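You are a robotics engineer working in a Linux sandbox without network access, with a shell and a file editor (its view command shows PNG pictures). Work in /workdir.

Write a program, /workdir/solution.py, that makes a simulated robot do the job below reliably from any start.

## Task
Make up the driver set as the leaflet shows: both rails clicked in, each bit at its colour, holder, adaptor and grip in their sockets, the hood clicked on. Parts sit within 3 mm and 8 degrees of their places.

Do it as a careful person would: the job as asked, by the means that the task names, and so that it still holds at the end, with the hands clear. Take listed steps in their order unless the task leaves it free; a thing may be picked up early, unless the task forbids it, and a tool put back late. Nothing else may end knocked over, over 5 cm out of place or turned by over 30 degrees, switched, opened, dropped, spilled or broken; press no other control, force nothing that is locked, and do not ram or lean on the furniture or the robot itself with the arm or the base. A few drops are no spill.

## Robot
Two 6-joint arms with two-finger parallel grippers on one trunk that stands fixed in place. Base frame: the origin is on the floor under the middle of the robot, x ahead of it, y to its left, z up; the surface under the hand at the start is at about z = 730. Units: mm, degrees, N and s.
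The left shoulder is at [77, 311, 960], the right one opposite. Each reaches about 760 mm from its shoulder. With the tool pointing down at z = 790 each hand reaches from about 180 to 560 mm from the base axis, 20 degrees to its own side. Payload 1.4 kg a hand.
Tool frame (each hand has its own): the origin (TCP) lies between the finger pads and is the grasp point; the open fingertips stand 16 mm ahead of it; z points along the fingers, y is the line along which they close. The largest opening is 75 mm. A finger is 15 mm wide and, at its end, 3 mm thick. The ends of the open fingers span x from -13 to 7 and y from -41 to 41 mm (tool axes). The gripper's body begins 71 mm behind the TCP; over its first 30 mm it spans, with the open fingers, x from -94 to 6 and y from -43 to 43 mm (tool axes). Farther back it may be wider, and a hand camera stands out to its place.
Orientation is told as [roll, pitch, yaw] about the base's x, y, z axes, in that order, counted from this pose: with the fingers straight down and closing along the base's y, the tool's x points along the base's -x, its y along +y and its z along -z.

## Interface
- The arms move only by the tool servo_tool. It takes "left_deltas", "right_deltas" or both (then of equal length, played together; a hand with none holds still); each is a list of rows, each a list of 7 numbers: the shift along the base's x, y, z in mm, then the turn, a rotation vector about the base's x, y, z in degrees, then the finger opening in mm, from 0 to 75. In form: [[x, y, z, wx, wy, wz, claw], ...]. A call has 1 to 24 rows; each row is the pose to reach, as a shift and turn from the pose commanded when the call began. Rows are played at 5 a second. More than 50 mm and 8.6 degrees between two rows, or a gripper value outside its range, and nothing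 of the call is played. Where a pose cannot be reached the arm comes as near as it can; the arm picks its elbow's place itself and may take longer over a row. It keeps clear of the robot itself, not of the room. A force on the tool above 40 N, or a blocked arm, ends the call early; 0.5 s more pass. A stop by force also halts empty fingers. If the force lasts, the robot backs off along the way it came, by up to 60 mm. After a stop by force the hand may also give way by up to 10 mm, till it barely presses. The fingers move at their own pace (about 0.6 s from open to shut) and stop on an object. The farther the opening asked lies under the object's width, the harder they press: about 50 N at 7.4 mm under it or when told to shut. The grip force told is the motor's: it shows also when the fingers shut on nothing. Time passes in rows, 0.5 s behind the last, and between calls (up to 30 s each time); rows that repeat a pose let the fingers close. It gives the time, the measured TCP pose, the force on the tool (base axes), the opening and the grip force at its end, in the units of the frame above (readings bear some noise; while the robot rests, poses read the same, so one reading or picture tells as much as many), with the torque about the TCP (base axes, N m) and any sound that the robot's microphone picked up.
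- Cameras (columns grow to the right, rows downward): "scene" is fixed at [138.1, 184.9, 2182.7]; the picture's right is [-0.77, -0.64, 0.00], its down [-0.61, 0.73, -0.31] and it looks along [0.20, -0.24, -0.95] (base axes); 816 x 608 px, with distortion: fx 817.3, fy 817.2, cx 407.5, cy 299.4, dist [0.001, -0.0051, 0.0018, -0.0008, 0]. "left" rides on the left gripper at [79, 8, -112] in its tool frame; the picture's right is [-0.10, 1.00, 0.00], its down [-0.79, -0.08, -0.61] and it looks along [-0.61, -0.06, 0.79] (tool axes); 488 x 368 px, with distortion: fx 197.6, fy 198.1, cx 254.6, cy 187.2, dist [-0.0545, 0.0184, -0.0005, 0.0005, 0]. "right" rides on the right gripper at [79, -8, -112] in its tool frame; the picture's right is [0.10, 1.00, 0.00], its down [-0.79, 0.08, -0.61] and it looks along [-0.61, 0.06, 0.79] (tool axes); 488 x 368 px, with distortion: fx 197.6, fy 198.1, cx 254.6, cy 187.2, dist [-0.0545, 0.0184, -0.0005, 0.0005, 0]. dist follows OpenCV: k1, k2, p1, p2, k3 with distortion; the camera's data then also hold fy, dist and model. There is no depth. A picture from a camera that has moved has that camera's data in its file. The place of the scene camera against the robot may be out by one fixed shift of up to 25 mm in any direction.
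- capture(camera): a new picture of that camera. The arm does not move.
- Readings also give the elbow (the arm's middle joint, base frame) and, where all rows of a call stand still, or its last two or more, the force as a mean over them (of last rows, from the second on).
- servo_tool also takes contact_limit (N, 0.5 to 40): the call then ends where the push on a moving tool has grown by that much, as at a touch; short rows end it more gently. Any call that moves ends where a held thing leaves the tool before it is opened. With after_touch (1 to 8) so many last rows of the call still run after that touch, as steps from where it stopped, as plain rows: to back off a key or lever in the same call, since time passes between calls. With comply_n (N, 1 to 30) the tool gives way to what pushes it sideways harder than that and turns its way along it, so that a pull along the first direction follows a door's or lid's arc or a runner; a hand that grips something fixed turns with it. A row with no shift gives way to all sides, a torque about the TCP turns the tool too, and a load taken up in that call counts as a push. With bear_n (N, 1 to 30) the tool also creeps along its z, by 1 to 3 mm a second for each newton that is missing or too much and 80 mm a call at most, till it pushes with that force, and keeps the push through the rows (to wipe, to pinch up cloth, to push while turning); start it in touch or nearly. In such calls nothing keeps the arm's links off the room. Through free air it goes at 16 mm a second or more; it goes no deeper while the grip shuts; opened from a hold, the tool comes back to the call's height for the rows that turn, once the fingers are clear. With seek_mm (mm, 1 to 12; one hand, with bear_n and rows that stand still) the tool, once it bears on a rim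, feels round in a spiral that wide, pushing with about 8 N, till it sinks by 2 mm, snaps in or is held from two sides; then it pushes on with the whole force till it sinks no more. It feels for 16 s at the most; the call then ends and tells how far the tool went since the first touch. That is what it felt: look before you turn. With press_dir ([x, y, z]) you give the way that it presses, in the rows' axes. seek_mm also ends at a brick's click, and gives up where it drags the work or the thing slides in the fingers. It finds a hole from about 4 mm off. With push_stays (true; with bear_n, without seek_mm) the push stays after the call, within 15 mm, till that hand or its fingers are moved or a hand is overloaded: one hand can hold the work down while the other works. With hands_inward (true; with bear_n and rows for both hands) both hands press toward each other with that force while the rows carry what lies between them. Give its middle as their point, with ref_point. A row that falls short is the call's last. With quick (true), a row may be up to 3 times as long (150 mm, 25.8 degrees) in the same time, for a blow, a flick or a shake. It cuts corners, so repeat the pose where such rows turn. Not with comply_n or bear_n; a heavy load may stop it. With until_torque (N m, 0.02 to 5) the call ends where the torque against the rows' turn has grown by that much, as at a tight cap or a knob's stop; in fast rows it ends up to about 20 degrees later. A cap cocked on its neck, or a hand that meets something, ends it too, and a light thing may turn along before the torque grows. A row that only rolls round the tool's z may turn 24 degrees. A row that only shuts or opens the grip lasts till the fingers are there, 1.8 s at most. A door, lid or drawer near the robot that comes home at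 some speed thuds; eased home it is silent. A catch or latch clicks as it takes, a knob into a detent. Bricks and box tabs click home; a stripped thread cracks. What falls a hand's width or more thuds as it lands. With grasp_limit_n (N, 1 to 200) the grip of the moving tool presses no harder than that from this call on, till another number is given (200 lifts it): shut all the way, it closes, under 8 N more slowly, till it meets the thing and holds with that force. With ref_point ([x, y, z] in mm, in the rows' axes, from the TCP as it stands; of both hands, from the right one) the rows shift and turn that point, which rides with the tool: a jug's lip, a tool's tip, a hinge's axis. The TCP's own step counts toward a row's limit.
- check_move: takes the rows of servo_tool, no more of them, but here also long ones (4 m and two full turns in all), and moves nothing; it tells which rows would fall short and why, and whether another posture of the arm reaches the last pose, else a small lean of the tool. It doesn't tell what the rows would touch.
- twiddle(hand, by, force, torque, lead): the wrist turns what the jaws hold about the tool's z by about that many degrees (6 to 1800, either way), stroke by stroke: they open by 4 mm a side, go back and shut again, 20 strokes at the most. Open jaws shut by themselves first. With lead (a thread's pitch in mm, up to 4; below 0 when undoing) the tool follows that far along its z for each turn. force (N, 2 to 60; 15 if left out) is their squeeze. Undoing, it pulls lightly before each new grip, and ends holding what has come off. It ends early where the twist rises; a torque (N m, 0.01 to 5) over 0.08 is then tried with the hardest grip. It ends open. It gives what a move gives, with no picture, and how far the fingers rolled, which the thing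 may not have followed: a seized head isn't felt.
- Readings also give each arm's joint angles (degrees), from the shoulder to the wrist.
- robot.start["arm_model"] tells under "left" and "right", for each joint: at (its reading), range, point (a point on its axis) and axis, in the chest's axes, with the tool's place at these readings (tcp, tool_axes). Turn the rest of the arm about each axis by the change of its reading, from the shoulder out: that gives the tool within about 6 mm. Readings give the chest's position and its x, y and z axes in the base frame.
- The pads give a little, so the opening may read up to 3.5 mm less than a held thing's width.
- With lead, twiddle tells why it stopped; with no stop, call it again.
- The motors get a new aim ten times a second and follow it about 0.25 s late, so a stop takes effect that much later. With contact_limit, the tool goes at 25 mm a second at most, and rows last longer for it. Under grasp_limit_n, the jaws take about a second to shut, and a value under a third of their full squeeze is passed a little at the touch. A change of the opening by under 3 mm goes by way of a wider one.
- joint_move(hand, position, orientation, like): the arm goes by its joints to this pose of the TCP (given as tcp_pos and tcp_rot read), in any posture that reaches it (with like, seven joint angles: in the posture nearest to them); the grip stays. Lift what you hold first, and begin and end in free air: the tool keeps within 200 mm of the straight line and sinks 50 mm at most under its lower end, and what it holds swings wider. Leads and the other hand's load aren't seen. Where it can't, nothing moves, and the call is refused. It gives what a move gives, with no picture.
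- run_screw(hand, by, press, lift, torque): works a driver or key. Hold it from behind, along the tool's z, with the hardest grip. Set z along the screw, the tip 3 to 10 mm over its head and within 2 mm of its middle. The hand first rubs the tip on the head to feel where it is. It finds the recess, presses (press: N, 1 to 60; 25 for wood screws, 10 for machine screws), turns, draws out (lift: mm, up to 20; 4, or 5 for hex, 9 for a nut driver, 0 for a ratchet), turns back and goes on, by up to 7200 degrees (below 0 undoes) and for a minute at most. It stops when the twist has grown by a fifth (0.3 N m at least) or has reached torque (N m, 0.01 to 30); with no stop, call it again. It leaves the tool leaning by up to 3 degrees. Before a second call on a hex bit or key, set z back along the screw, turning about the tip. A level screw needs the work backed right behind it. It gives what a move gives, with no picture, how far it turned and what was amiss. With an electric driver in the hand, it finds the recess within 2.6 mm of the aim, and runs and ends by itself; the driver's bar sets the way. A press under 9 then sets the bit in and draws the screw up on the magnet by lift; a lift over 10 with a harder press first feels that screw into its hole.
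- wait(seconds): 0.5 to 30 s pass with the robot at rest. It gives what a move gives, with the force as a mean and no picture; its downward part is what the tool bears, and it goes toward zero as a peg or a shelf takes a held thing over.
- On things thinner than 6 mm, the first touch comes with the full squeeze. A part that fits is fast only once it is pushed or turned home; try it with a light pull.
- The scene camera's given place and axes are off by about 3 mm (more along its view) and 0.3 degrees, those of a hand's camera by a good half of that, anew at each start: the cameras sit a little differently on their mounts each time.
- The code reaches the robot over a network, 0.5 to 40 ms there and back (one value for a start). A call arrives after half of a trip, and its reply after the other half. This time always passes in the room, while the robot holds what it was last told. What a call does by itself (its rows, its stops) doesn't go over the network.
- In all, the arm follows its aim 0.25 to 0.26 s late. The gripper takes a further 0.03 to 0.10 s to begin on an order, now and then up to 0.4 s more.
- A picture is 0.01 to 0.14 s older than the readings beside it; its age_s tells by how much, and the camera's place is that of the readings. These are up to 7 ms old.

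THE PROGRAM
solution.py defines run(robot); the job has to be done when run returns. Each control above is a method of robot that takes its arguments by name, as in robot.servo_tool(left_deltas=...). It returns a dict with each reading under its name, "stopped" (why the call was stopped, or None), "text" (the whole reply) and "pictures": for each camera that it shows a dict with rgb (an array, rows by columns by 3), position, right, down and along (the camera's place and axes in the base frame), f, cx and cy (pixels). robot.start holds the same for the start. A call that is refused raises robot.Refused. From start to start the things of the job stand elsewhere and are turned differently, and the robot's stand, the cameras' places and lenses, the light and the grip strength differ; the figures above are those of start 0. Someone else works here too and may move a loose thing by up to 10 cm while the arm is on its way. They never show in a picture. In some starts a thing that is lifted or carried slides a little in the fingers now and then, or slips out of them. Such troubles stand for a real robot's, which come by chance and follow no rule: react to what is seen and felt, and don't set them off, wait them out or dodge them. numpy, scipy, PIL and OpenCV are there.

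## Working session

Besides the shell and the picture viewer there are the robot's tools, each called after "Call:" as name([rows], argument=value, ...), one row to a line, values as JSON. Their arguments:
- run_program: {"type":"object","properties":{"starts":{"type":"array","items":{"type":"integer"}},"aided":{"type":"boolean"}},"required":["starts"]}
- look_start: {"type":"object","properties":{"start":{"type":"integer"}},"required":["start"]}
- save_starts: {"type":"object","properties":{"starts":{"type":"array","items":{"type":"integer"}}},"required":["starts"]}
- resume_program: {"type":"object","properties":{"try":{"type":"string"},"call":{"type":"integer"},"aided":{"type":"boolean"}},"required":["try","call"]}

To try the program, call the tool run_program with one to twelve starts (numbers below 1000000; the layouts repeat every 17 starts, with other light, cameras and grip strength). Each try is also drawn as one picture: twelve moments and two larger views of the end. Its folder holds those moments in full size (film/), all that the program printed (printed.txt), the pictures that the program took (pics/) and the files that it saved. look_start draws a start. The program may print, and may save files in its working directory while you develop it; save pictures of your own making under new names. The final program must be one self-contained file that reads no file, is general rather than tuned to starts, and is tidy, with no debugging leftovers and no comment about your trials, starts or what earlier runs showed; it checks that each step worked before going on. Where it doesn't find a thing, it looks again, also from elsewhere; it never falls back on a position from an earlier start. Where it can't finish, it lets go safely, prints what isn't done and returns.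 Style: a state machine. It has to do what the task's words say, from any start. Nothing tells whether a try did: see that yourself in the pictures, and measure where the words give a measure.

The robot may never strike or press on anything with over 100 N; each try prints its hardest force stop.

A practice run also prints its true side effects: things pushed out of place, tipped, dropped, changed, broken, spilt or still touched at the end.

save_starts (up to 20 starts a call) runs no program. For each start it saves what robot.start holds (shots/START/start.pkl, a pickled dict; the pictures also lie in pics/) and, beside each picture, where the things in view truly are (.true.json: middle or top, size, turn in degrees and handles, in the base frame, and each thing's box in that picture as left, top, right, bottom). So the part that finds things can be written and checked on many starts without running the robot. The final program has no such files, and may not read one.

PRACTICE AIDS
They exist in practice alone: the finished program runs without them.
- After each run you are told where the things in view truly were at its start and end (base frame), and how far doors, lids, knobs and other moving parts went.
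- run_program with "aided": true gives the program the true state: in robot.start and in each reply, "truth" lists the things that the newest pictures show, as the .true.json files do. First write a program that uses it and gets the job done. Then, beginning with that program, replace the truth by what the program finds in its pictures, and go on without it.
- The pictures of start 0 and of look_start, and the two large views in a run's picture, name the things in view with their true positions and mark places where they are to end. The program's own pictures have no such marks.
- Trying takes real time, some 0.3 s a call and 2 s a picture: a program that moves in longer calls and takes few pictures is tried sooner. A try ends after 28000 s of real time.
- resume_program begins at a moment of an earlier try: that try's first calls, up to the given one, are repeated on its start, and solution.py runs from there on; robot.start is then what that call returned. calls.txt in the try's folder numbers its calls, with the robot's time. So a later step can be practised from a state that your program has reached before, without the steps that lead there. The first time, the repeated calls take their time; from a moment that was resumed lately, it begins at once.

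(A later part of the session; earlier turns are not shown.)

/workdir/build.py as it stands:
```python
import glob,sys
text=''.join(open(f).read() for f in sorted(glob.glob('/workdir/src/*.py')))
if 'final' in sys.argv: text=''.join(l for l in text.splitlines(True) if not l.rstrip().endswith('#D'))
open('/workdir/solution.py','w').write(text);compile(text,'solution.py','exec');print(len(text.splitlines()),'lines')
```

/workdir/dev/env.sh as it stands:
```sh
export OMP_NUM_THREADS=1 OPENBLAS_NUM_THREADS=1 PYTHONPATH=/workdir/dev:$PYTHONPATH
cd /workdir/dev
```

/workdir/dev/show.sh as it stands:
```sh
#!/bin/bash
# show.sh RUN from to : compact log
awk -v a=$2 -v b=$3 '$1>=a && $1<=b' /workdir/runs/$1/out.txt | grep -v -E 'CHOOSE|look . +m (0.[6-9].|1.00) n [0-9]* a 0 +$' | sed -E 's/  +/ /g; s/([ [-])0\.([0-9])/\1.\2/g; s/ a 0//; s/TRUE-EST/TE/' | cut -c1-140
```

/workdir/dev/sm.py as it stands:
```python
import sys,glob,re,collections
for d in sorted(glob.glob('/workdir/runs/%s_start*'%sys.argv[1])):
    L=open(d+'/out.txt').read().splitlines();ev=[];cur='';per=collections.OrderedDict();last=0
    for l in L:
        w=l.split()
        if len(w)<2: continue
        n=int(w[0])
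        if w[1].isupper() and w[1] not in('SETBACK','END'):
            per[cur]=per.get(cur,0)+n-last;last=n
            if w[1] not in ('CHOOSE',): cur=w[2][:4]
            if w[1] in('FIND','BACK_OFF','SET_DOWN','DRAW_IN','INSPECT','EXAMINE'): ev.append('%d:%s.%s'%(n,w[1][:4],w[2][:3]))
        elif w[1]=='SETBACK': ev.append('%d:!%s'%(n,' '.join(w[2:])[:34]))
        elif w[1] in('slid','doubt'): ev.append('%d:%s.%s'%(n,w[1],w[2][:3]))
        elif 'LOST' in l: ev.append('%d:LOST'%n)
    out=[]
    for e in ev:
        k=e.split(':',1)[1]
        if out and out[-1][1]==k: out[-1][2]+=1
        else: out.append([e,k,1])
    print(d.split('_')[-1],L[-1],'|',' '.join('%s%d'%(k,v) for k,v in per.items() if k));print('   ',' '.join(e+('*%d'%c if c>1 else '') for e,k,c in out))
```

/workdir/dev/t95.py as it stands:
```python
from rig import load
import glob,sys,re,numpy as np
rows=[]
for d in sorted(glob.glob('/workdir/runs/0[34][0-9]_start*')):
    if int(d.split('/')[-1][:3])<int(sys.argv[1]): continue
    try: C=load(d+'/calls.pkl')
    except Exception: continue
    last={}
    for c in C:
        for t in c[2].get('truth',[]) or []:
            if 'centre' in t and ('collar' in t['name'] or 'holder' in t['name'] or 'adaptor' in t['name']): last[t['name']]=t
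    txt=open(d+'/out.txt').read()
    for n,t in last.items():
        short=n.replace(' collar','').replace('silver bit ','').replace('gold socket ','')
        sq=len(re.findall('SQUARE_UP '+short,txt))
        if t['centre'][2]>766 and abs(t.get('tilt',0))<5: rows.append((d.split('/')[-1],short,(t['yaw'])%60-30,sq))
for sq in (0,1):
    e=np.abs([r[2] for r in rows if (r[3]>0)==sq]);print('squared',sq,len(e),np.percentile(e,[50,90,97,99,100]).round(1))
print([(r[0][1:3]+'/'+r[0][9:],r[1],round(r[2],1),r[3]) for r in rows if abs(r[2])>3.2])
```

```bash
. /workdir/dev/env.sh; ./show.sh 043_start177 60 76 | cut -c1-160; n=$(grep "FAKE POP" ../runs/043_start177/out.txt | cut -d' ' -f1); echo; ./show.sh 043_start177 $n $((n+90)) | cut -c1-150; python3 t95.py 42; python3 sm.py 042 | cut -c1-200 | tail -40
```

```text
60 look r m .90 n 539 held .85 TE [-.03 1.49 -.30] tilt 1/0
61 LINE_UP rail right
62 look r m .87 n 619 held .87 TE [.63 .88 -.03] tilt 1/0
62 align [.75 .10 -3.0 .18 -.16 .71] 2.03
65 trimmed [-1.03 -.37 1.5 .20 -.20 -.02]
65 CLICK_IN rail right
67 look r m .84 n 672 held .74 TE [-.35 1.25 -.59] tilt 0/0
67 push 2.48 2 .00 -> [.64 -.79 .62 -.03 .13 -.34] [3.6 2.1 .10] snap
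67 LET_GO rail right
71 APPROACH rail right
71 pick right l27 t0 False [21.9]
73 doubt rail 111.00 .66
73 found rail [150.2 -126.8 7.0] [-.00 .00 1.00] 1.21 .68 False False
73 GRASP rail right
75 align [1.03 -.07 2.2 .04 -.51 -.46] 1.74
76 trimmed [-.20 -.51 .70 .02 -.02 -.13]

368 FAKE POP
371 check holder [1.5 .02 -.69 1.41] 31.80 .37
371 APPROACH green bit right
371 pick right l30 t0 True [44.6]
373 GRASP green bit right
375 align [3.3 -.18 .70 .26 -.17 -.17] 2.38
376 trimmed [-.11 .05 .41 .14 .15 .08]
377 shut 10.50 [17.1 .00 34.7]
379 look r m .91 n 560 held .64 TE [.63 .68 -.17] tilt 0/0
379 lifted 10.50
379 CARRY green bit right
379 way .17 seat l29 t0 [43.6]
381 look r m .91 n 557 held .60 TE [.24 .61 -.20] tilt 0/1
382 LINE_UP green bit right
383 look r m .83 n 674 held .42 TE [.14 -.21 .71] tilt 0/0
383 align [.82 -.32 .50 .09 -.11 .01] .79
391 trimmed [.25 -.39 -.10 -.07 .02 -.10]
392 dip -> [-.80 .88 10.9 .01 .45 1.02]
392 SLIP_IN green bit right
394 look r m .85 n 691 held .33 TE [.53 .08 .07] tilt 1/0
394 push 5 2 .00 -> [-.10 -.60 .12 -.52 -.16 .56] [1.00 1.30 2.4] 
396 look r m .84 n 676 held .35 TE [-.14 -.10 .41] tilt 0/0
396 push 0 10 .00 -> [.09 -.92 -.22 .32 .20 .65] [3.6 2.6 13.4] 
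398 look r m .83 n 693 held .34 TE [.27 -.42 .70] tilt 0/0
398 push 0 15 .00 -> [-.01 -.47 -.51 .37 .10 .69] [-3.0 -1.6 16.9] 
400 look r m .82 n 698 a 1 held .34 TE [.22 .55 .71] tilt 1/0
400 push 0 21 .00 -> [-.08 -.47 -.51 .06 .44 .62] [-2.7 -1.20 24.7] 
400 SQUARE_UP green bit right
404 look r m .89 n 693 held .31 TE [1.14 .26 .61] tilt 1/1
404 push 0 0 -8.00 -> [-.07 -.28 -.43 -.37 .69 -7.6] [2.3 2.0 -1.30] 
406 look r m .85 n 688 held .30 TE [.48 -.06 .51] tilt 0/0
406 push 0 0 8.00 -> [-.23 .18 .69 -.35 .06 .74] [-5.4 -2.9 -.30] 
408 look r m .80 n 605 held .35 TE [.06 .44 .45] tilt 0/0
408 push 0 0 8.00 -> [.13 -.11 .76 .12 .20 9.1] [-4.5 -3.2 1.10] 
410 look r m .77 n 635 held .31 TE [-.06 .66 .29] tilt 0/0
410 push 0 0 8.00 -> [.38 -.36 .94 -.07 -.23 17.6] [-7.0 -3.0 .10] 
412 look r m .78 n 707 held .36 TE [-1.02 .95 .08] tilt 0/0
412 push 0 0 8.00 -> [.86 -.68 1.16 .28 -.22 25.9] [-5.8 -1.00 1.20] 
414 look r m .76 n 643 held .33 TE [-.10 .95 .47] tilt 0/0
414 push 0 0 -8.00 -> [.33 -.63 -.26 .21 -.07 17.4] [5.9 2.3 -.90] 
416 look r m .79 n 616 held .33 TE [.91 .14 .67] tilt 1/0
416 push 0 0 -8.00 -> [.32 -.06 -.49 -.13 .24 8.8] [.10 -.50 -1.10] 
416 LET_GO green bit right
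420 check green bit [2.4 .18 -.29 .23] 25.80 .83
420 APPROACH white bit right
420 pick right l20 t1 True [64.2]
422 GRASP white bit right
424 align [-1.9 1.03 -1.7 -.15 -.01 .33] 1.93
429 trimmed [-.14 .22 .55 -.12 -.07 .09]
430 shut 10.50 [12.8 .00 36.3]
432 look r m .89 n 669 held .40 TE [-.38 .56 .91] tilt 1/1
432 slid white bit [-.48 .02 -1.25 .04 .00 -.02] .40 .59 32.50 33.90
432 lifted 10.50
432 CARRY white bit right
432 way .01 seat l20 t0 [68.7]
434 look r m .90 n 665 held .56 TE [-.05 .79 -1.20] tilt 1/0
435 LINE_UP white bit right
436 look r m .88 n 617 held .55 TE [.05 .36 -1.09] tilt 1/0
436 align [-2.4 1.5 -2.5 -.15 .17 -.05] 2.56
441 trimmed [-.05 .07 -.17 -.23 -.01 -.12]
442 look r m .87 n 630 held .52 TE [-.27 .56 -1.05] tilt 0/1
442 align [.33 -.51 -.48 -.86 -.04 -1.23] .72
448 trimmed [-.00 -.01 -.17 -.15 .03 -.14]
449 dip -> [-1.00 .11 9.1 .25 .52 1.16]
449 SLIP_IN white bit right
451 look r m .87 n 590 held .42 TE [-.41 .94 -.67] tilt 1/0
451 push 5 2 .00 -> [-.10 -.58 1.13 -.10 .08 .93] [-.60 -1.10 4.4] 
453 look r m .88 n 588 held .45 TE [-.32 .93 -.61] tilt 1/0
453 push 0 10 .00 -> [-.16 -.51 1.09 -.12 -.01 .71] [4.2 1.5 13.9] 
455 look r m .88 n 585 held .47 TE [-.33 .90 -.55] tilt 1/0
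455 push 0 15 .00 -> [-.13 -.47 1.02 -.12 .01 .57] [.00 -.40 17.9] 
457 look r m .89 n 584 held .46 TE [-.38 .86 -.49] tilt 1/0
457 push 0 21 .00 -> [-.08 -.35 .97 -.13 .05 .44] [-2.4 -1.8 24.4] 
457 SQUARE_UP white bit right
squared 0 68 [0.  2.  2.  3.3 4. ]
squared 1 13 [1.  2.  3.3 3.8 4. ]
[('42/135', 'white bit', -4.0, 0), ('42/179', 'adaptor', 4.0, 1)]
start135 463 END cpu 91 real 1184 | None23 rail79 red28 oran27 yell24 gree25 blue24 purp21 pink27 whit24 hold54 adap47 grip23 hood35
    27:doubt.rai 38:slid.rai 40:SET_.rai 51:doubt.rai*2 113:slid.red 139:slid.ora 306:doubt.hol 306:FIND.hol 399:slid.ada 426:INSP.hoo 436:doubt.hoo
start175 539 END cpu 116 real 1298 | None23 adap54 rail97 red40 oran28 yell31 gree29 blue30 purp29 pink34 whit50 hold27 grip28 hood37
    23:FIND.ada 43:doubt.rai*2 84:!the hand did not get to the part 89:doubt.rai*2 105:SET_.rai 116:doubt.rai 401:INSP.whi 500:INSP.hoo 506:doubt.hoo*2 514:slid.hoo
start176 473 END cpu 71 real 1142 | None23 blue41 rail63 red31 oran25 yell26 gree25 purp37 pink34 whit31 hold28 adap46 grip24 hood37
    23:FIND.blu 28:doubt.rai*2 99:slid.red 131:slid.ora 157:slid.yel 206:slid.blu*2 286:slid.pin 402:slid.ada 434:INSP.hoo 442:doubt.hoo
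start177 350 END cpu 109 real 971 | None23 rail299
    25:doubt.rai 37:SET_.rai 48:doubt.rai 96:!stopped in row 3 (right hand): the 100:LOST*2 103:!the picture does not show the case 105:LOST*2 107:SET_.rai 109:LOST*2 123:FIND.rai 125:LOST*11 173:!the
start179 438 END cpu 85 real 1085 | None23 grip41 rail59 red26 oran21 yell30 gree29 blue25 purp26 pink24 whit26 adap48 hold25 hood33
    23:doubt.ada 23:FIND.gri 37:doubt.ada 43:doubt.rai*2 187:slid.gre 307:doubt.ada 307:FIND.ada 313:doubt.ada 336:FIND.ada 372:slid.ada 403:INSP.hoo 411:doubt.hoo
start180 491 END cpu 96 real 1233 | None23 grip27 rail84 red26 oran32 yell27 gree25 blue25 purp23 pink35 whit23 hold57 adap45 hood37
    23:FIND.gri 28:doubt.rai*2 72:slid.rai 74:SET_.rai 84:doubt.rai 143:slid.ora 227:slid.blu 329:doubt.hol 329:FIND.hol 333:doubt.hol 333:FIND.hol 351:slid.hol 452:INSP.hoo 462:doubt.hoo
start182 529 END cpu 101 real 1278 | None23 grip44 rail130 hood47 red27 oran23 yell27 gree41 blue24 purp24 pink26 whit22 hold22 adap47
    23:FIND.gri 25:DRAW.rai 29:doubt.rai*3 60:slid.rai 60:SET_.rai 70:doubt.rai*2 95:doubt.hoo 110:SET_.rai 119:FIND.hoo 123:doubt.rai 257:BACK.gre 482:INSP.hoo 492:doubt.hoo 502:slid.hoo
start183 464 END cpu 90 real 1146 | None23 rail89 red26 oran23 yell27 gree31 blue30 purp24 pink30 whit30 hold24 adap44 grip28 hood33
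    27:doubt.rai 41:SET_.rai 56:doubt.rai*2 94:slid.rai 258:slid.pur 325:INSP.whi 429:INSP.hoo 435:doubt.hoo*2
```

```bash
cd /workdir; echo "dict()" > dev/var.txt; cp -r src src_v034; python3 build.py final; cp solution.py final_v044.py; grep -n "log(\|shot(\|VAR\|#D\|hooks\|open(\|truth\|describe\|halt\|wrap(" solution.py; awk 'length>120{print FILENAME": "FNR}' solution.py; python3 -m pyflakes solution.py 2>&1 | head; sed -n 1,45p solution.py; tail -12 solution.py; grep -n -i "start [0-9]\|trial\b.*run\|earlier\|layout" solution.py | head
```

```text
2595 lines
986:    return np.concatenate([np.log(total) / 0.4, colours / total / 0.035], -1)
1850:                steps = np.diff(np.log(view.read(pixels).mean(2) + 10)) * (1, -1, 1, -1, 1, -1)
python3.13: No module named pyflakes
"""Makes up the driver set: two rails, eight bits, holder, adaptor and grip, and the hood on top.

Solid models of the things are fitted to the hand cameras' pictures. That tells where the parts are, where the
hand truly is against the case, and how a part sits in the jaws. A planner picks hand and grasp, and puts a part
down to take it anew where one grasp does not lead to its seat. The job itself is the state machine at the end.
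"""

import collections
import copy
import enum
import functools
import itertools

import cv2
import numpy as np
from scipy.linalg import block_diag
from scipy.optimize import linprog
from scipy.spatial.transform import Rotation
from scipy.stats import qmc

# ---------------------------------------------------------------------------------------------
# Geometry. Poses are 4 x 4 matrices; lengths are in mm and angles in degrees.
# ---------------------------------------------------------------------------------------------

EX, EY, EZ = np.eye(3)
TOOL_DOWN = np.diag([-1.0, 1.0, -1.0])


def turn(vector):
    return cv2.Rodrigues(np.radians(np.asarray(vector, float)))[0]


def turn_of(matrix):
    return np.degrees(Rotation.from_matrix(matrix).as_rotvec())


def pose(place=(0, 0, 0), axes=None):
    out = np.eye(4)
    out[:3, 3] = place
    if axes is not None:
        out[:3, :3] = axes
    return out


def inverse(frame):
        self.inspected = all(part.seated for part in pegs)
        return State.CHOOSE

    def finish(self):
        """Leaves both hands empty and clear of the bench."""
        for arm in self.hands.arms:
            self.hands.park(arm)
        return State.DONE


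def run(robot):
    Job(robot).run()
```

Call:
run_program(starts=[200,201,202,203,204,205,206,207,208,209,210,211])

```text
start 200: the program ran to its end; ended at 680 s after 467 calls; force stops 0; side effects: none; picture: runs/044_start200/film.png
truly, at the start (base frame, mm): red collar bit middle [510.0, 180.0, 765.0], turned -90.0 degrees; orange collar bit middle [450.0, 140.0, 765.0], turned -90.0 degrees; yellow collar bit middle [510.0, 100.0, 765.0], turned -90.0 degrees; green collar bit middle [450.0, 220.0, 765.0], turned -90.0 degrees; blue collar bit middle [450.0, 100.0, 765.0], turned -90.0 degrees; purple collar bit middle [510.0, 140.0, 765.0], turned -90.0 degrees; pink collar bit middle [450.0, 180.0, 765.0], turned -90.0 degrees; white collar bit middle [510.0, 220.0, 765.0], turned -90.0 degrees; silver bit holder middle [435.0, -315.0, 767.0], turned -90.0 degrees; gold socket adaptor middle [472.0, -270.0, 762.0], turned 19.0 degrees; stubby grip middle [348.0, -383.0, 755.0], turned 115.0 degrees; bit rail middle [578.0, 41.0, 747.0], turned -84.0 degrees; bit rail middle [589.0, -127.0, 747.0], turned -54.0 degrees; clear hood middle [542.0, -310.0, 770.0], turned 80.0 degrees; driver case middle [470.0, -80.0, 749.0], turned -90.0 degrees; driver set board middle [510.0, -80.0, 742.0], turned -90.0 degrees
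truly, at the end (base frame, mm): red collar bit middle [476.0, 0.0, 773.0], turned -30.0 degrees; orange collar bit middle [476.0, -22.0, 773.0], turned -90.0 degrees; yellow collar bit middle [476.0, -44.0, 773.0], turned -89.0 degrees; green collar bit middle [476.0, -66.0, 773.0], turned -90.0 degrees; blue collar bit middle [476.0, -94.0, 773.0], turned -28.0 degrees; purple collar bit middle [476.0, -116.0, 773.0], turned -29.0 degrees; pink collar bit middle [476.0, -139.0, 773.0], turned -90.0 degrees; white collar bit middle [476.0, -160.0, 773.0], turned -29.0 degrees; silver bit holder middle [452.0, -20.0, 773.0], turned -92.0 degrees; gold socket adaptor middle [452.0, -80.0, 768.0], turned 88.0 degrees; stubby grip middle [452.0, -141.0, 771.0], turned -156.0 degrees; bit rail middle [476.0, -33.0, 753.0], turned -90.0 degrees; bit rail middle [476.0, -127.0, 753.0], turned 90.0 degrees; clear hood middle [464.0, -80.0, 776.0], turned 90.0 degrees; blue plug middle [458.0, 622.0, 736.0], turned -90.0 degrees
The set is made up.

start 201: the program ran to its end; ended at 1012 s after 658 calls; force stops 0; side effects: none; picture: runs/044_start201/film.png
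truly, at the start (base frame, mm): red collar bit middle [560.0, 130.0, 765.0], turned -90.0 degrees; orange collar bit middle [500.0, 90.0, 765.0], turned -90.0 degrees; yellow collar bit middle [560.0, 50.0, 765.0], turned -90.0 degrees; green collar bit middle [500.0, 170.0, 765.0], turned -90.0 degrees; blue collar bit middle [500.0, 50.0, 765.0], turned -90.0 degrees; purple collar bit middle [560.0, 90.0, 765.0], turned -90.0 degrees; pink collar bit middle [500.0, 130.0, 765.0], turned -90.0 degrees; white collar bit middle [560.0, 170.0, 765.0], turned -90.0 degrees; silver bit holder middle [485.0, -365.0, 767.0], turned -90.0 degrees; gold socket adaptor middle [469.0, -262.0, 762.0], turned -38.0 degrees; stubby grip middle [478.0, -485.0, 765.0], turned -172.0 degrees; bit rail middle [728.0, -113.0, 738.0], turned -99.0 degrees; bit rail middle [591.0, -157.0, 747.0], turned -91.0 degrees; clear hood middle [609.0, -332.0, 770.0], turned -14.0 degrees; driver case middle [520.0, -130.0, 749.0], turned -90.0 degrees; driver set board middle [560.0, -130.0, 742.0], turned -90.0 degrees
truly, at the end (base frame, mm): red collar bit middle [526.0, -50.0, 773.0], turned -149.0 degrees; orange collar bit middle [526.0, -73.0, 773.0], turned -30.0 degrees; yellow collar bit middle [526.0, -95.0, 773.0], turned -32.0 degrees; green collar bit middle [526.0, -116.0, 773.0], turned -31.0 degrees; blue collar bit middle [526.0, -145.0, 773.0], turned -90.0 degrees; purple collar bit middle [526.0, -166.0, 773.0], turned -150.0 degrees; pink collar bit middle [526.0, -188.0, 773.0], turned -90.0 degrees; white collar bit middle [526.0, -210.0, 773.0], turned 30.0 degrees; silver bit holder middle [502.0, -70.0, 773.0], turned -88.0 degrees; gold socket adaptor middle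 [502.0, -130.0, 768.0], turned 30.0 degrees; stubby grip middle [503.0, -190.0, 771.0], turned -87.0 degrees; bit rail middle [526.0, -83.0, 753.0], turned -90.0 degrees; bit rail middle [526.0, -177.0, 753.0], turned -90.0 degrees; clear hood middle [514.0, -130.0, 776.0], turned 90.0 degrees; blue plug middle [508.0, 572.0, 736.0], turned -90.0 degrees; driver case middle [519.0, -130.0, 749.0], turned -90.0 degrees
The set is made up.

start 202: the program ran to its end; ended at 1199 s after 664 calls; force stops 0; side effects: none; picture: runs/044_start202/film.png
truly, at the start (base frame, mm): red collar bit middle [510.0, 130.0, 765.0], turned -90.0 degrees; orange collar bit middle [450.0, 90.0, 765.0], turned -90.0 degrees; yellow collar bit middle [510.0, 50.0, 765.0], turned -90.0 degrees; green collar bit middle [450.0, 170.0, 765.0], turned -90.0 degrees; blue collar bit middle [450.0, 50.0, 765.0], turned -90.0 degrees; purple collar bit middle [510.0, 90.0, 765.0], turned -90.0 degrees; pink collar bit middle [450.0, 130.0, 765.0], turned -90.0 degrees; white collar bit middle [510.0, 170.0, 765.0], turned -90.0 degrees; silver bit holder middle [435.0, -365.0, 767.0], turned -90.0 degrees; gold socket adaptor middle [477.0, -288.0, 762.0], turned -147.0 degrees; stubby grip middle [390.0, -457.0, 765.0], turned 102.0 degrees; bit rail middle [643.0, -64.0, 747.0], turned -132.0 degrees; bit rail middle [663.0, -157.0, 743.0], turned 104.0 degrees; clear hood middle [596.0, -366.0, 770.0], turned 66.0 degrees; blue plug middle [458.0, 572.0, 736.0], turned -90.0 degrees; driver case middle [470.0, -130.0, 749.0], turned -90.0 degrees
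truly, at the end (base frame, mm): red collar bit middle [476.0, -51.0, 773.0], turned -150.0 degrees; orange collar bit middle [477.0, -73.0, 773.0], turned -89.0 degrees; yellow collar bit middle [477.0, -95.0, 773.0], turned -30.0 degrees; green collar bit middle [477.0, -117.0, 773.0], turned -29.0 degrees; blue collar bit middle [477.0, -145.0, 773.0], turned -30.0 degrees; purple collar bit middle [477.0, -167.0, 773.0], turned -30.0 degrees; pink collar bit middle [477.0, -189.0, 773.0], turned -30.0 degrees; white collar bit middle [477.0, -211.0, 773.0], turned -30.0 degrees; silver bit holder middle [453.0, -71.0, 773.0], turned -90.0 degrees; gold socket adaptor middle [453.0, -131.0, 768.0], turned 152.0 degrees; stubby grip middle [454.0, -191.0, 771.0], turned -169.0 degrees; bit rail middle [477.0, -84.0, 753.0], turned -90.0 degrees; bit rail middle [477.0, -178.0, 753.0], turned 90.0 degrees; clear hood middle [465.0, -131.0, 776.0], turned 90.0 degrees; blue plug middle [458.0, 572.0, 736.0], turned -90.0 degrees; driver case middle [470.0, -131.0, 749.0], turned -90.0 degrees
The set is made up.

start 203: the program ran to its end; ended at 697 s after 486 calls; force stops 0; side effects: none; picture: runs/044_start203/film.png
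truly, at the start (base frame, mm): red collar bit middle [510.0, 280.0, 765.0], turned -90.0 degrees; orange collar bit middle [450.0, 240.0, 765.0], turned -90.0 degrees; yellow collar bit middle [510.0, 200.0, 765.0], turned -90.0 degrees; green collar bit middle [450.0, 320.0, 765.0], turned -90.0 degrees; blue collar bit middle [450.0, 200.0, 765.0], turned -90.0 degrees; purple collar bit middle [510.0, 240.0, 765.0], turned -90.0 degrees; pink collar bit middle [450.0, 280.0, 765.0], turned -90.0 degrees; white collar bit middle [510.0, 320.0, 765.0], turned -90.0 degrees; silver bit holder middle [435.0, -215.0, 767.0], turned -90.0 degrees; gold socket adaptor middle [405.0, -183.0, 762.0], turned 144.0 degrees; stubby grip middle [480.0, -302.0, 765.0], turned -69.0 degrees; bit rail middle [630.0, 47.0, 747.0], turned -61.0 degrees; bit rail middle [585.0, -111.0, 747.0], turned 129.0 degrees; clear hood middle [590.0, -268.0, 770.0], turned 84.0 degrees; blue plug middle [458.0, 722.0, 736.0], turned -90.0 degrees; slip printer middle [625.0, 790.0, 794.0], turned -90.0 degrees
truly, at the end (base frame, mm): red collar bit middle [476.0, 99.0, 773.0], turned 150.0 degrees; orange collar bit middle [476.0, 77.0, 773.0], turned -90.0 degrees; yellow collar bit middle [476.0, 55.0, 773.0], turned 150.0 degrees; green collar bit middle [477.0, 33.0, 773.0], turned -90.0 degrees; blue collar bit middle [476.0, 5.0, 773.0], turned -90.0 degrees; purple collar bit middle [476.0, -17.0, 773.0], turned -92.0 degrees; pink collar bit middle [476.0, -39.0, 773.0], turned -90.0 degrees; white collar bit middle [477.0, -61.0, 773.0], turned -90.0 degrees; silver bit holder middle [452.0, 79.0, 773.0], turned -31.0 degrees; gold socket adaptor middle [452.0, 19.0, 768.0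], turned -91.0 degrees; stubby grip middle [453.0, -41.0, 771.0], turned -81.0 degrees; bit rail middle [476.0, 66.0, 753.0], turned -90.0 degrees; bit rail middle [476.0, -28.0, 753.0], turned -90.0 degrees; clear hood middle [464.0, 19.0, 776.0], turned 90.0 degrees
The set is made up.

start 204: the program ran to its end; ended at 894 s after 614 calls; force stops 0; side effects: none; picture: runs/044_start204/film.png
truly, at the start (base frame, mm): red collar bit middle [560.0, 130.0, 765.0], turned -90.0 degrees; orange collar bit middle [500.0, 90.0, 765.0], turned -90.0 degrees; yellow collar bit middle [560.0, 50.0, 765.0], turned -90.0 degrees; green collar bit middle [500.0, 170.0, 765.0], turned -90.0 degrees; blue collar bit middle [500.0, 50.0, 765.0], turned -90.0 degrees; purple collar bit middle [560.0, 90.0, 765.0], turned -90.0 degrees; pink collar bit middle [500.0, 130.0, 765.0], turned -90.0 degrees; white collar bit middle [560.0, 170.0, 765.0], turned -90.0 degrees; silver bit holder middle [485.0, -365.0, 767.0], turned -90.0 degrees; gold socket adaptor middle [499.0, -265.0, 762.0], turned 141.0 degrees; stubby grip middle [502.0, -405.0, 765.0], turned -43.0 degrees; bit rail middle [679.0, -61.0, 747.0], turned 165.0 degrees; bit rail middle [694.0, -204.0, 747.0], turned 148.0 degrees; clear hood middle [657.0, -386.0, 770.0], turned -97.0 degrees; blue plug middle [508.0, 572.0, 736.0], turned -90.0 degrees; slip printer middle [675.0, 640.0, 794.0], turned -90.0 degrees
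truly, at the end (base frame, mm): red collar bit middle [526.0, -50.0, 773.0], turned -149.0 degrees; orange collar bit middle [526.0, -72.0, 773.0], turned -27.0 degrees; yellow collar bit middle [526.0, -94.0, 773.0], turned -30.0 degrees; green collar bit middle [526.0, -117.0, 773.0], turned -88.0 degrees; blue collar bit middle [526.0, -144.0, 773.0], turned -89.0 degrees; purple collar bit middle [526.0, -167.0, 773.0], turned -30.0 degrees; pink collar bit middle [526.0, -189.0, 773.0], turned -30.0 degrees; white collar bit middle [526.0, -210.0, 773.0], turned -30.0 degrees; silver bit holder middle [502.0, -70.0, 773.0], turned -90.0 degrees; gold socket adaptor middle [502.0, -131.0, 768.0], turned -149.0 degrees; stubby grip middle [502.0, -191.0, 771.0], turned 46.0 degrees; bit rail middle [526.0, -83.0, 753.0], turned -90.0 degrees; bit rail middle [526.0, -177.0, 753.0], turned -90.0 degrees; clear hood middle [514.0, -130.0, 776.0], turned 90.0 degrees; blue plug middle [508.0, 572.0, 736.0], turned -90.0 degrees; driver case middle [519.0, -130.0, 749.0], turned -90.0 degrees
The set is made up.

start 205: the program ran to its end; ended at 778 s after 541 calls; force stops 0; side effects: none; picture: runs/044_start205/film.png
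truly, at the start (base frame, mm): red collar bit middle [510.0, 180.0, 765.0], turned -90.0 degrees; orange collar bit middle [450.0, 140.0, 765.0], turned -90.0 degrees; yellow collar bit middle [510.0, 100.0, 765.0], turned -90.0 degrees; green collar bit middle [450.0, 220.0, 765.0], turned -90.0 degrees; blue collar bit middle [450.0, 100.0, 765.0], turned -90.0 degrees; purple collar bit middle [510.0, 140.0, 765.0], turned -90.0 degrees; pink collar bit middle [450.0, 180.0, 765.0], turned -90.0 degrees; white collar bit middle [510.0, 220.0, 765.0], turned -90.0 degrees; silver bit holder middle [435.0, -315.0, 767.0], turned -90.0 degrees; gold socket adaptor middle [356.0, -278.0, 752.0], turned -84.0 degrees; stubby grip middle [412.0, -364.0, 765.0], turned 132.0 degrees; bit rail middle [645.0, -58.0, 747.0], turned 115.0 degrees; bit rail middle [594.0, -197.0, 747.0], turned 99.0 degrees; clear hood middle [530.0, -335.0, 770.0], turned -90.0 degrees; driver case middle [470.0, -80.0, 749.0], turned -90.0 degrees; driver set board middle [510.0, -80.0, 742.0], turned -90.0 degrees
truly, at the end (base frame, mm): red collar bit middle [476.0, 0.0, 773.0], turned -90.0 degrees; orange collar bit middle [476.0, -22.0, 773.0], turned -89.0 degrees; yellow collar bit middle [476.0, -44.0, 773.0], turned -90.0 degrees; green collar bit middle [476.0, -66.0, 773.0], turned -89.0 degrees; blue collar bit middle [476.0, -94.0, 773.0], turned -30.0 degrees; purple collar bit middle [476.0, -116.0, 773.0], turned -30.0 degrees; pink collar bit middle [476.0, -138.0, 773.0], turned -90.0 degrees; white collar bit middle [476.0, -160.0, 773.0], turned -90.0 degrees; silver bit holder middle [452.0, -20.0, 773.0], turned -30.0 degrees; gold socket adaptor middle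 [452.0, -80.0, 768.0], turned -30.0 degrees; stubby grip middle [452.0, -140.0, 771.0], turned -159.0 degrees; bit rail middle [476.0, -33.0, 753.0], turned 90.0 degrees; bit rail middle [476.0, -127.0, 753.0], turned -90.0 degrees; clear hood middle [464.0, -80.0, 776.0], turned 90.0 degrees; blue plug middle [458.0, 622.0, 736.0], turned -90.0 degrees
The set is made up.

start 206: the program ran to its end; ended at 2084 s after 1337 calls; force stops 0; side effects: none; picture: runs/044_start206/film.png
truly, at the start (base frame, mm): red collar bit middle [560.0, 230.0, 765.0], turned -90.0 degrees; orange collar bit middle [500.0, 190.0, 765.0], turned -90.0 degrees; yellow collar bit middle [560.0, 150.0, 765.0], turned -90.0 degrees; green collar bit middle [500.0, 270.0, 765.0], turned -90.0 degrees; blue collar bit middle [500.0, 150.0, 765.0], turned -90.0 degrees; purple collar bit middle [560.0, 190.0, 765.0], turned -90.0 degrees; pink collar bit middle [500.0, 230.0, 765.0], turned -90.0 degrees; white collar bit middle [560.0, 270.0, 765.0], turned -90.0 degrees; silver bit holder middle [485.0, -265.0, 767.0], turned -90.0 degrees; gold socket adaptor middle [411.0, -137.0, 752.0], turned 133.0 degrees; stubby grip middle [401.0, -331.0, 755.0], turned -176.0 degrees; bit rail middle [663.0, 7.0, 747.0], turned -8.0 degrees; bit rail middle [622.0, -50.0, 747.0], turned -19.0 degrees; clear hood middle [561.0, -298.0, 770.0], turned -73.0 degrees; blue plug middle [508.0, 672.0, 736.0], turned -90.0 degrees; driver case middle [520.0, -30.0, 749.0], turned -90.0 degrees
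truly, at the end (base frame, mm): red collar bit middle [522.0, 47.0, 771.0], turned -156.0 degrees; orange collar bit middle [381.0, -17.0, 740.0], turned 135.0 degrees; yellow collar bit middle [511.0, 14.0, 755.0], turned -103.0 degrees; green collar bit middle [524.0, -14.0, 771.0], turned -98.0 degrees; blue collar bit middle [500.0, 150.0, 765.0], turned -90.0 degrees; purple collar bit middle [560.0, 190.0, 765.0], turned -90.0 degrees; pink collar bit middle [500.0, 230.0, 765.0], turned -90.0 degrees; white collar bit middle [560.0, 270.0, 765.0], turned -90.0 degrees; silver bit holder middle [485.0, -265.0, 767.0], turned -90.0 degrees; gold socket adaptor middle [411.0, -137.0, 752.0], turned 133.0 degrees; stubby grip middle [401.0, -331.0, 755.0], turned -176.0 degrees; bit rail middle [527.0, -78.0, 753.0], turned -90.0 degrees; bit rail middle [413.0, 18.0, 737.0], turned 90.0 degrees; clear hood middle [561.0, -298.0, 770.0], turned -73.0 degrees; blue plug middle [508.0, 672.0, 736.0], turned -90.0 degrees
Not in place: orange bit, yellow bit, blue bit, purple bit, pink bit, white bit, holder, adaptor, grip, hood

start 207: the program ran to its end; ended at 585 s after 415 calls; force stops 0; side effects: none; picture: runs/044_start207/film.png
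truly, at the start (base frame, mm): red collar bit middle [510.0, 130.0, 765.0], turned -90.0 degrees; orange collar bit middle [450.0, 90.0, 765.0], turned -90.0 degrees; yellow collar bit middle [510.0, 50.0, 765.0], turned -90.0 degrees; green collar bit middle [450.0, 170.0, 765.0], turned -90.0 degrees; blue collar bit middle [450.0, 50.0, 765.0], turned -90.0 degrees; purple collar bit middle [510.0, 90.0, 765.0], turned -90.0 degrees; pink collar bit middle [450.0, 130.0, 765.0], turned -90.0 degrees; white collar bit middle [510.0, 170.0, 765.0], turned -90.0 degrees; silver bit holder middle [435.0, -365.0, 767.0], turned -90.0 degrees; gold socket adaptor middle [400.0, -343.0, 762.0], turned 88.0 degrees; stubby grip middle [394.0, -467.0, 765.0], turned 48.0 degrees; bit rail middle [573.0, -48.0, 747.0], turned -105.0 degrees; bit rail middle [627.0, -194.0, 747.0], turned -168.0 degrees; clear hood middle [578.0, -400.0, 770.0], turned 150.0 degrees; driver case middle [470.0, -130.0, 749.0], turned -90.0 degrees; blue plug middle [458.0, 572.0, 736.0], turned -90.0 degrees
truly, at the end (base frame, mm): red collar bit middle [477.0, -51.0, 773.0], turned -89.0 degrees; orange collar bit middle [477.0, -73.0, 773.0], turned -91.0 degrees; yellow collar bit middle [476.0, -95.0, 773.0], turned -29.0 degrees; green collar bit middle [476.0, -117.0, 773.0], turned -28.0 degrees; blue collar bit middle [476.0, -145.0, 773.0], turned -29.0 degrees; purple collar bit middle [476.0, -167.0, 773.0], turned -29.0 degrees; pink collar bit middle [477.0, -189.0, 773.0], turned -29.0 degrees; white collar bit middle [477.0, -211.0, 773.0], turned -150.0 degrees; silver bit holder middle [452.0, -71.0, 773.0], turned -29.0 degrees; gold socket adaptor middle [453.0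, -131.0, 768.0], turned 90.0 degrees; stubby grip middle [453.0, -191.0, 771.0], turned 157.0 degrees; bit rail middle [477.0, -178.0, 753.0], turned -89.0 degrees; bit rail middle [477.0, -84.0, 753.0], turned -90.0 degrees; clear hood middle [465.0, -131.0, 776.0], turned -90.0 degrees; driver case middle [470.0, -131.0, 749.0], turned -90.0 degrees; driver set board middle [510.0, -130.0, 742.0], turned -90.0 degrees
The set is made up.

start 208: the program ran to its end; ended at 844 s after 593 calls; force stops 0; side effects: none; picture: runs/044_start208/film.png
truly, at the start (base frame, mm): red collar bit middle [510.0, 180.0, 765.0], turned -90.0 degrees; orange collar bit middle [450.0, 140.0, 765.0], turned -90.0 degrees; yellow collar bit middle [510.0, 100.0, 765.0], turned -90.0 degrees; green collar bit middle [450.0, 220.0, 765.0], turned -90.0 degrees; blue collar bit middle [450.0, 100.0, 765.0], turned -90.0 degrees; purple collar bit middle [510.0, 140.0, 765.0], turned -90.0 degrees; pink collar bit middle [450.0, 180.0, 765.0], turned -90.0 degrees; white collar bit middle [510.0, 220.0, 765.0], turned -90.0 degrees; silver bit holder middle [435.0, -315.0, 767.0], turned -90.0 degrees; gold socket adaptor middle [405.0, -264.0, 762.0], turned -170.0 degrees; stubby grip middle [365.0, -507.0, 740.0], turned 1.0 degrees; bit rail middle [570.0, -20.0, 747.0], turned -90.0 degrees; bit rail middle [639.0, -223.0, 747.0], turned 40.0 degrees; clear hood middle [503.0, -445.0, 770.0], turned 83.0 degrees; driver case middle [470.0, -80.0, 749.0], turned -90.0 degrees; driver set board middle [510.0, -80.0, 742.0], turned -90.0 degrees
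truly, at the end (base frame, mm): red collar bit middle [476.0, -1.0, 773.0], turned -91.0 degrees; orange collar bit middle [477.0, -23.0, 773.0], turned -91.0 degrees; yellow collar bit middle [477.0, -45.0, 773.0], turned -92.0 degrees; green collar bit middle [477.0, -67.0, 773.0], turned -91.0 degrees; blue collar bit middle [477.0, -95.0, 773.0], turned -30.0 degrees; purple collar bit middle [476.0, -117.0, 773.0], turned -30.0 degrees; pink collar bit middle [476.0, -139.0, 773.0], turned -30.0 degrees; white collar bit middle [476.0, -161.0, 773.0], turned -90.0 degrees; silver bit holder middle [453.0, -21.0, 773.0], turned -30.0 degrees; gold socket adaptor middle [452.0, -81.0, 768.0], turned -91.0 degrees; stubby grip middle [453.0, -141.0, 771.0], turned -35.0 degrees; bit rail middle [477.0, -34.0, 753.0], turned -90.0 degrees; bit rail middle [476.0, -128.0, 753.0], turned 90.0 degrees; clear hood middle [465.0, -81.0, 776.0], turned -90.0 degrees; blue plug middle [458.0, 622.0, 736.0], turned -90.0 degrees
The set is made up.

start 209: the program ran to its end; ended at 1020 s after 656 calls; force stops 0; side effects: none; picture: runs/044_start209/film.png
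truly, at the start (base frame, mm): red collar bit middle [560.0, 180.0, 765.0], turned -90.0 degrees; orange collar bit middle [500.0, 140.0, 765.0], turned -90.0 degrees; yellow collar bit middle [560.0, 100.0, 765.0], turned -90.0 degrees; green collar bit middle [500.0, 220.0, 765.0], turned -90.0 degrees; blue collar bit middle [500.0, 100.0, 765.0], turned -90.0 degrees; purple collar bit middle [560.0, 140.0, 765.0], turned -90.0 degrees; pink collar bit middle [500.0, 180.0, 765.0], turned -90.0 degrees; white collar bit middle [560.0, 220.0, 765.0], turned -90.0 degrees; silver bit holder middle [485.0, -315.0, 767.0], turned -90.0 degrees; gold socket adaptor middle [386.0, -280.0, 752.0], turned 68.0 degrees; stubby grip middle [440.0, -424.0, 765.0], turned -9.0 degrees; bit rail middle [674.0, -15.0, 747.0], turned 30.0 degrees; bit rail middle [667.0, -236.0, 747.0], turned -88.0 degrees; clear hood middle [576.0, -318.0, 770.0], turned -105.0 degrees; blue plug middle [508.0, 622.0, 736.0], turned -90.0 degrees; driver case middle [520.0, -80.0, 749.0], turned -90.0 degrees
truly, at the end (base frame, mm): red collar bit middle [526.0, 0.0, 773.0], turned -91.0 degrees; orange collar bit middle [526.0, -22.0, 773.0], turned -90.0 degrees; yellow collar bit middle [526.0, -44.0, 773.0], turned -90.0 degrees; green collar bit middle [526.0, -66.0, 773.0], turned -90.0 degrees; blue collar bit middle [526.0, -94.0, 773.0], turned -28.0 degrees; purple collar bit middle [526.0, -116.0, 773.0], turned -90.0 degrees; pink collar bit middle [526.0, -138.0, 773.0], turned -150.0 degrees; white collar bit middle [527.0, -160.0, 773.0], turned -150.0 degrees; silver bit holder middle [502.0, -20.0, 773.0], turned -89.0 degrees; gold socket adaptor middle [502.0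, -80.0, 768.0], turned 150.0 degrees; stubby grip middle [502.0, -140.0, 771.0], turned 79.0 degrees; bit rail middle [526.0, -33.0, 753.0], turned 90.0 degrees; bit rail middle [526.0, -127.0, 753.0], turned -90.0 degrees; clear hood middle [514.0, -80.0, 776.0], turned -90.0 degrees; blue plug middle [508.0, 622.0, 736.0], turned -90.0 degrees
The set is made up.

start 210: the program ran to its end; ended at 617 s after 436 calls; force stops 0; side effects: none; picture: runs/044_start210/film.png
truly, at the start (base frame, mm): red collar bit middle [510.0, 130.0, 765.0], turned -90.0 degrees; orange collar bit middle [450.0, 90.0, 765.0], turned -90.0 degrees; green collar bit middle [450.0, 170.0, 765.0], turned -90.0 degrees; blue collar bit middle [450.0, 50.0, 765.0], turned -90.0 degrees; purple collar bit middle [510.0, 90.0, 765.0], turned -90.0 degrees; pink collar bit middle [450.0, 130.0, 765.0], turned -90.0 degrees; white collar bit middle [510.0, 170.0, 765.0], turned -90.0 degrees; silver bit holder middle [435.0, -365.0, 767.0], turned -90.0 degrees; gold socket adaptor middle [375.0, -226.0, 762.0], turned -145.0 degrees; stubby grip middle [476.0, -443.0, 765.0], turned 98.0 degrees; bit rail middle [599.0, 26.0, 747.0], turned 125.0 degrees; bit rail middle [596.0, -180.0, 747.0], turned 165.0 degrees; clear hood middle [530.0, -385.0, 770.0], turned -90.0 degrees; driver case middle [470.0, -130.0, 749.0], turned -90.0 degrees; driver set board middle [510.0, -130.0, 742.0], turned -90.0 degrees
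truly, at the end (base frame, mm): red collar bit middle [476.0, -50.0, 773.0], turned -90.0 degrees; orange collar bit middle [476.0, -73.0, 773.0], turned -92.0 degrees; yellow collar bit middle [476.0, -95.0, 773.0], turned -30.0 degrees; green collar bit middle [476.0, -116.0, 773.0], turned -150.0 degrees; blue collar bit middle [476.0, -144.0, 773.0], turned -30.0 degrees; purple collar bit middle [476.0, -167.0, 773.0], turned -30.0 degrees; pink collar bit middle [476.0, -189.0, 773.0], turned -30.0 degrees; white collar bit middle [476.0, -210.0, 773.0], turned -90.0 degrees; silver bit holder middle [452.0, -70.0, 773.0], turned -91.0 degrees; gold socket adaptor middle [452.0, -131.0, 768.0], turned -90.0 degrees; stubby grip middle [452.0, -190.0, 771.0], turned 92.0 degrees; bit rail middle [476.0, -83.0, 753.0], turned 90.0 degrees; bit rail middle [476.0, -177.0, 753.0], turned -90.0 degrees; clear hood middle [464.0, -130.0, 776.0], turned 90.0 degrees; blue plug middle [458.0, 572.0, 736.0], turned -90.0 degrees; driver case middle [469.0, -130.0, 749.0], turned -90.0 degrees
The set is made up.

start 211: the program ran to its end; ended at 789 s after 527 calls; force stops 0; side effects: none; picture: runs/044_start211/film.png
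truly, at the start (base frame, mm): red collar bit middle [510.0, 280.0, 765.0], turned -90.0 degrees; orange collar bit middle [450.0, 240.0, 765.0], turned -90.0 degrees; yellow collar bit middle [510.0, 200.0, 765.0], turned -90.0 degrees; green collar bit middle [450.0, 320.0, 765.0], turned -90.0 degrees; blue collar bit middle [450.0, 200.0, 765.0], turned -90.0 degrees; purple collar bit middle [510.0, 240.0, 765.0], turned -90.0 degrees; pink collar bit middle [450.0, 280.0, 765.0], turned -90.0 degrees; white collar bit middle [510.0, 320.0, 765.0], turned -90.0 degrees; silver bit holder middle [435.0, -215.0, 767.0], turned -90.0 degrees; gold socket adaptor middle [413.0, -173.0, 762.0], turned -117.0 degrees; stubby grip middle [437.0, -410.0, 740.0], turned -2.0 degrees; bit rail middle [644.0, 75.0, 747.0], turned 66.0 degrees; bit rail middle [620.0, -106.0, 747.0], turned 58.0 degrees; clear hood middle [587.0, -283.0, 770.0], turned -46.0 degrees; driver case middle [470.0, 20.0, 749.0], turned -90.0 degrees; driver set board middle [510.0, 20.0, 742.0], turned -90.0 degrees
truly, at the end (base frame, mm): red collar bit middle [476.0, 100.0, 773.0], turned 89.0 degrees; orange collar bit middle [476.0, 78.0, 773.0], turned -91.0 degrees; yellow collar bit middle [476.0, 56.0, 773.0], turned -90.0 degrees; green collar bit middle [477.0, 35.0, 773.0], turned -90.0 degrees; blue collar bit middle [476.0, 6.0, 773.0], turned 30.0 degrees; purple collar bit middle [476.0, -16.0, 773.0], turned 149.0 degrees; pink collar bit middle [476.0, -38.0, 773.0], turned -91.0 degrees; white collar bit middle [476.0, -60.0, 773.0], turned -152.0 degrees; silver bit holder middle [452.0, 80.0, 773.0], turned -149.0 degrees; gold socket adaptor middle [452.0, 20.0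, 768.0], turned -30.0 degrees; stubby grip middle [452.0, -40.0, 771.0], turned -83.0 degrees; bit rail middle [476.0, 67.0, 753.0], turned 90.0 degrees; bit rail middle [476.0, -27.0, 753.0], turned 90.0 degrees; clear hood middle [464.0, 20.0, 776.0], turned 90.0 degrees; blue plug middle [458.0, 722.0, 736.0], turned -90.0 degrees
The set is made up.
```

View /workdir/runs/044_start206/film.png

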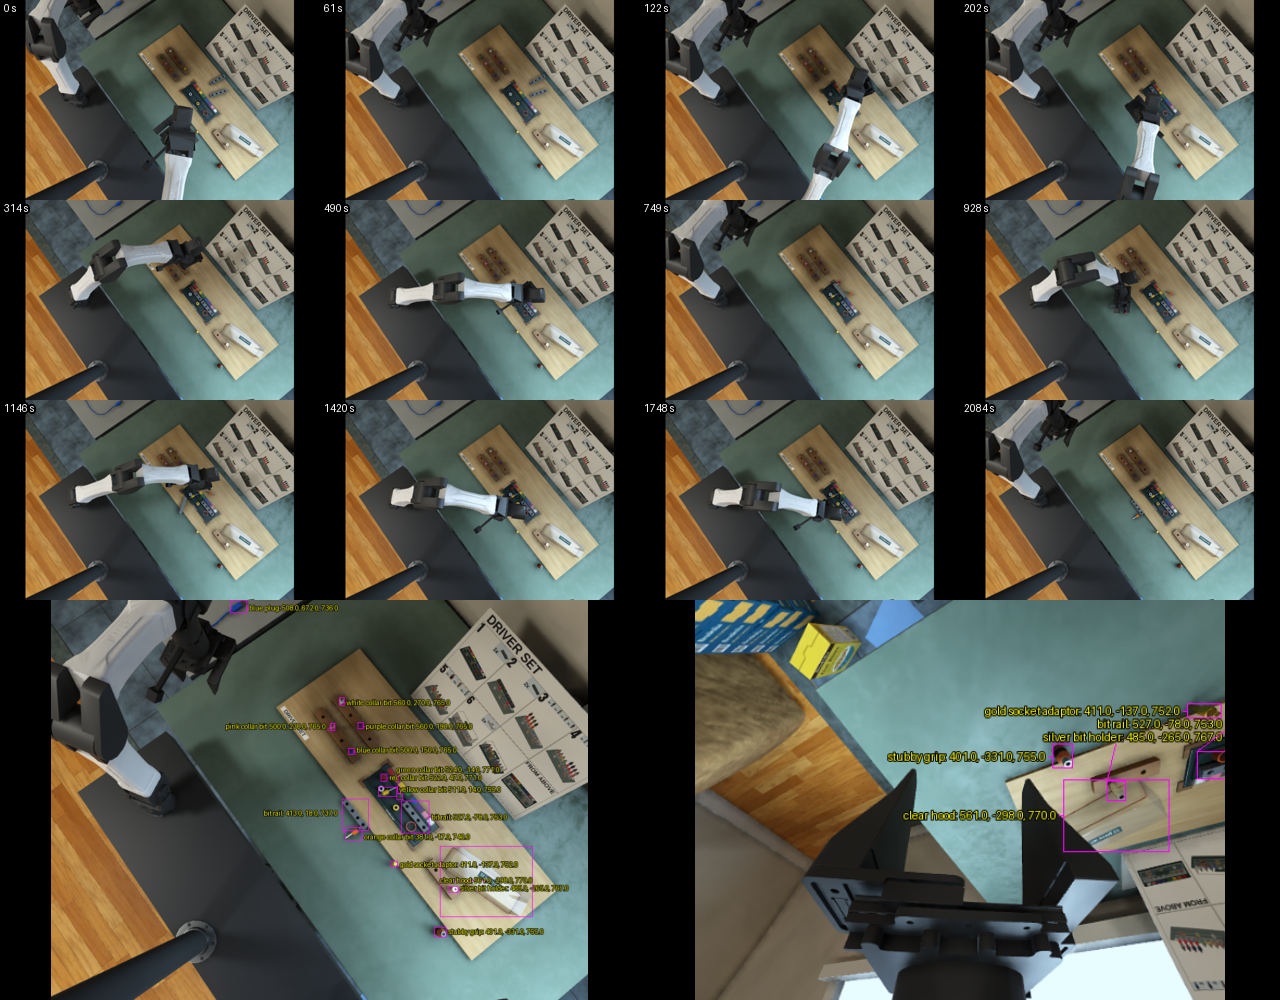

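```bash
cd /workdir/runs/044_start206; ls; ls pics | head -150 | grep png | tr '\n' ' '; echo; head -170 calls.txt | awk '{printf "%s:%s:%s ", $1,$2,substr($4,1,3)}'; cat printed.txt
```

```text
calls.txt
film
film.png
pics
printed.txt
solution.py
000_left.png 000_right.png 000_scene.png 001_scene.png 006_left.png 008_left.png 009_left.png 012_left.png 018_right.png 020_right.png 021_right.png 023_right.png 026_right.png 028_right.png 031_right.png 033_right.png 037_left.png 040_left.png 044_right.png 047_right.png 049_right.png 052_right.png 054_right.png 057_right.png 059_right.png 062_right.png 064_right.png 067_right.png 073_right.png 075_right.png 078_right.png 082_right.png 090_right.png 095_right.png 1000_left.png 1006_left.png 1008_left.png 100_left.png 1010_left.png 1012_left.png 1020_left.png 1023_left.png 1025_left.png 1029_left.png 1031_left.png 1033_left.png 1035_left.png 103_left.png 1044_left.png 1058_left.png 1060_left.png 1062_left.png 1066_left.png 1068_left.png 1071_left.png 1077_left.png 1079_left.png 107_left.png 1081_left.png 1085_left.png 1087_left.png 1089_left.png 1095_left.png 1097_left.png 1099_left.png 1104_left.png 1106_left.png 1108_left.png 110_left.png 1114_left.png 1116_left.png 1118_left.png 1125_left.png 1127_left.png 1129_left.png 
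1:0.1:cap 2:4.9:ser 3:9.2:ser 4:10.4:ser 5:10.4:cap 6:11.6:ser 7:11.6:cap 8:11.7:cap 9:18.4:ser 10:18.4:cap 11:28.8:ser 12:33.5:ser 13:34.6:ser 14:34.7:cap 15:35.9:ser 16:35.9:cap 17:36.0:cap 18:39.5:ser 19:39.5:cap 20:44.4:ser 21:44.5:cap 22:47.5:ser 23:47.5:cap 24:50.7:ser 25:50.7:cap 26:55.0:ser 27:55.0:cap 28:61.0:ser 29:65.0:ser 30:65.0:cap 31:68.8:ser 32:68.8:cap 33:74.5:ser 34:79.5:ser 35:79.5:cap 36:83.1:ser 37:83.1:cap 38:87.0:ser 39:87.1:cap 40:90.2:ser 41:90.2:cap 42:93.4:ser 43:93.5:cap 44:96.4:ser 45:96.4:cap 46:100.0:ser 47:100.0:cap 48:103.8:ser 49:103.8:cap 50:109.2:ser 51:109.2:cap 52:115.8:ser 53:115.8:cap 54:117.4:ser 55:118.3:ser 56:119.2:ser 57:122.2:ser 58:122.2:cap 59:127.7:ser 60:127.7:cap 61:130.7:ser 62:130.7:cap 63:132.3:ser 64:133.6:ser 65:134.9:ser 66:134.9:cap 67:136.0:ser 68:136.9:ser 69:137.8:ser 70:138.8:ser 71:140.1:ser 72:141.4:ser 73:141.4:cap 74:142.3:ser 75:143.4:ser 76:146.3:ser 77:146.3:cap 78:153.1:ser 79:154.4:ser 80:159.8:ser 81:159.8:cap 82:167.4:ser 83:167.4:cap 84:168.9:ser 85:169.9:ser 86:172.8:ser 87:172.8:cap 88:178.2:ser 89:178.2:cap 90:181.6:ser 91:181.7:cap 92:183.2:ser 93:184.3:ser 94:185.1:ser 95:186.3:ser 96:187.2:ser 97:190.1:ser 98:190.2:cap 99:196.0:ser 100:197.1:ser 101:202.5:ser 102:203.6:ser 103:203.6:cap 104:207.2:ser 105:207.2:cap 106:208.4:ser 107:209.3:ser 108:210.2:ser 109:213.2:ser 110:213.2:cap 111:216.2:ser 112:216.3:cap 113:219.3:ser 114:219.3:cap 115:220.4:ser 116:221.4:ser 117:222.3:ser 118:223.2:ser 119:224.8:ser 120:226.3:ser 121:226.3:cap 122:227.2:ser 123:228.1:ser 124:230.8:ser 125:230.8:cap 126:236.4:ser 127:237.5:ser 128:241.7:ser 129:241.7:cap 130:244.7:ser 131:244.7:cap 132:245.9:ser 133:248.8:ser 134:248.8:cap 135:252.1:ser 136:252.1:cap 137:255.3:ser 138:255.3:cap 139:256.5:ser 140:257.9:ser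 141:258.8:ser 142:259.7:ser 143:259.7:cap 144:261.4:ser 145:262.8:ser 146:262.8:cap 147:264.3:ser 148:264.3:cap 149:265.2:ser 150:266.1:ser 151:268.6:ser 152:268.7:cap 153:272.7:ser 154:272.7:cap 155:275.8:ser 156:275.8:cap 157:277.3:ser 158:278.6:ser 159:279.9:ser 160:280.9:ser 161:283.8:ser 162:283.8:cap 163:286.8:ser 164:286.8:cap 165:289.8:ser 166:289.8:cap 167:291.4:ser 168:292.7:ser 169:292.7:cap 170:294.4:ser Not in place: orange bit, yellow bit, blue bit, purple bit, pink bit, white bit, holder, adaptor, grip, hood
```

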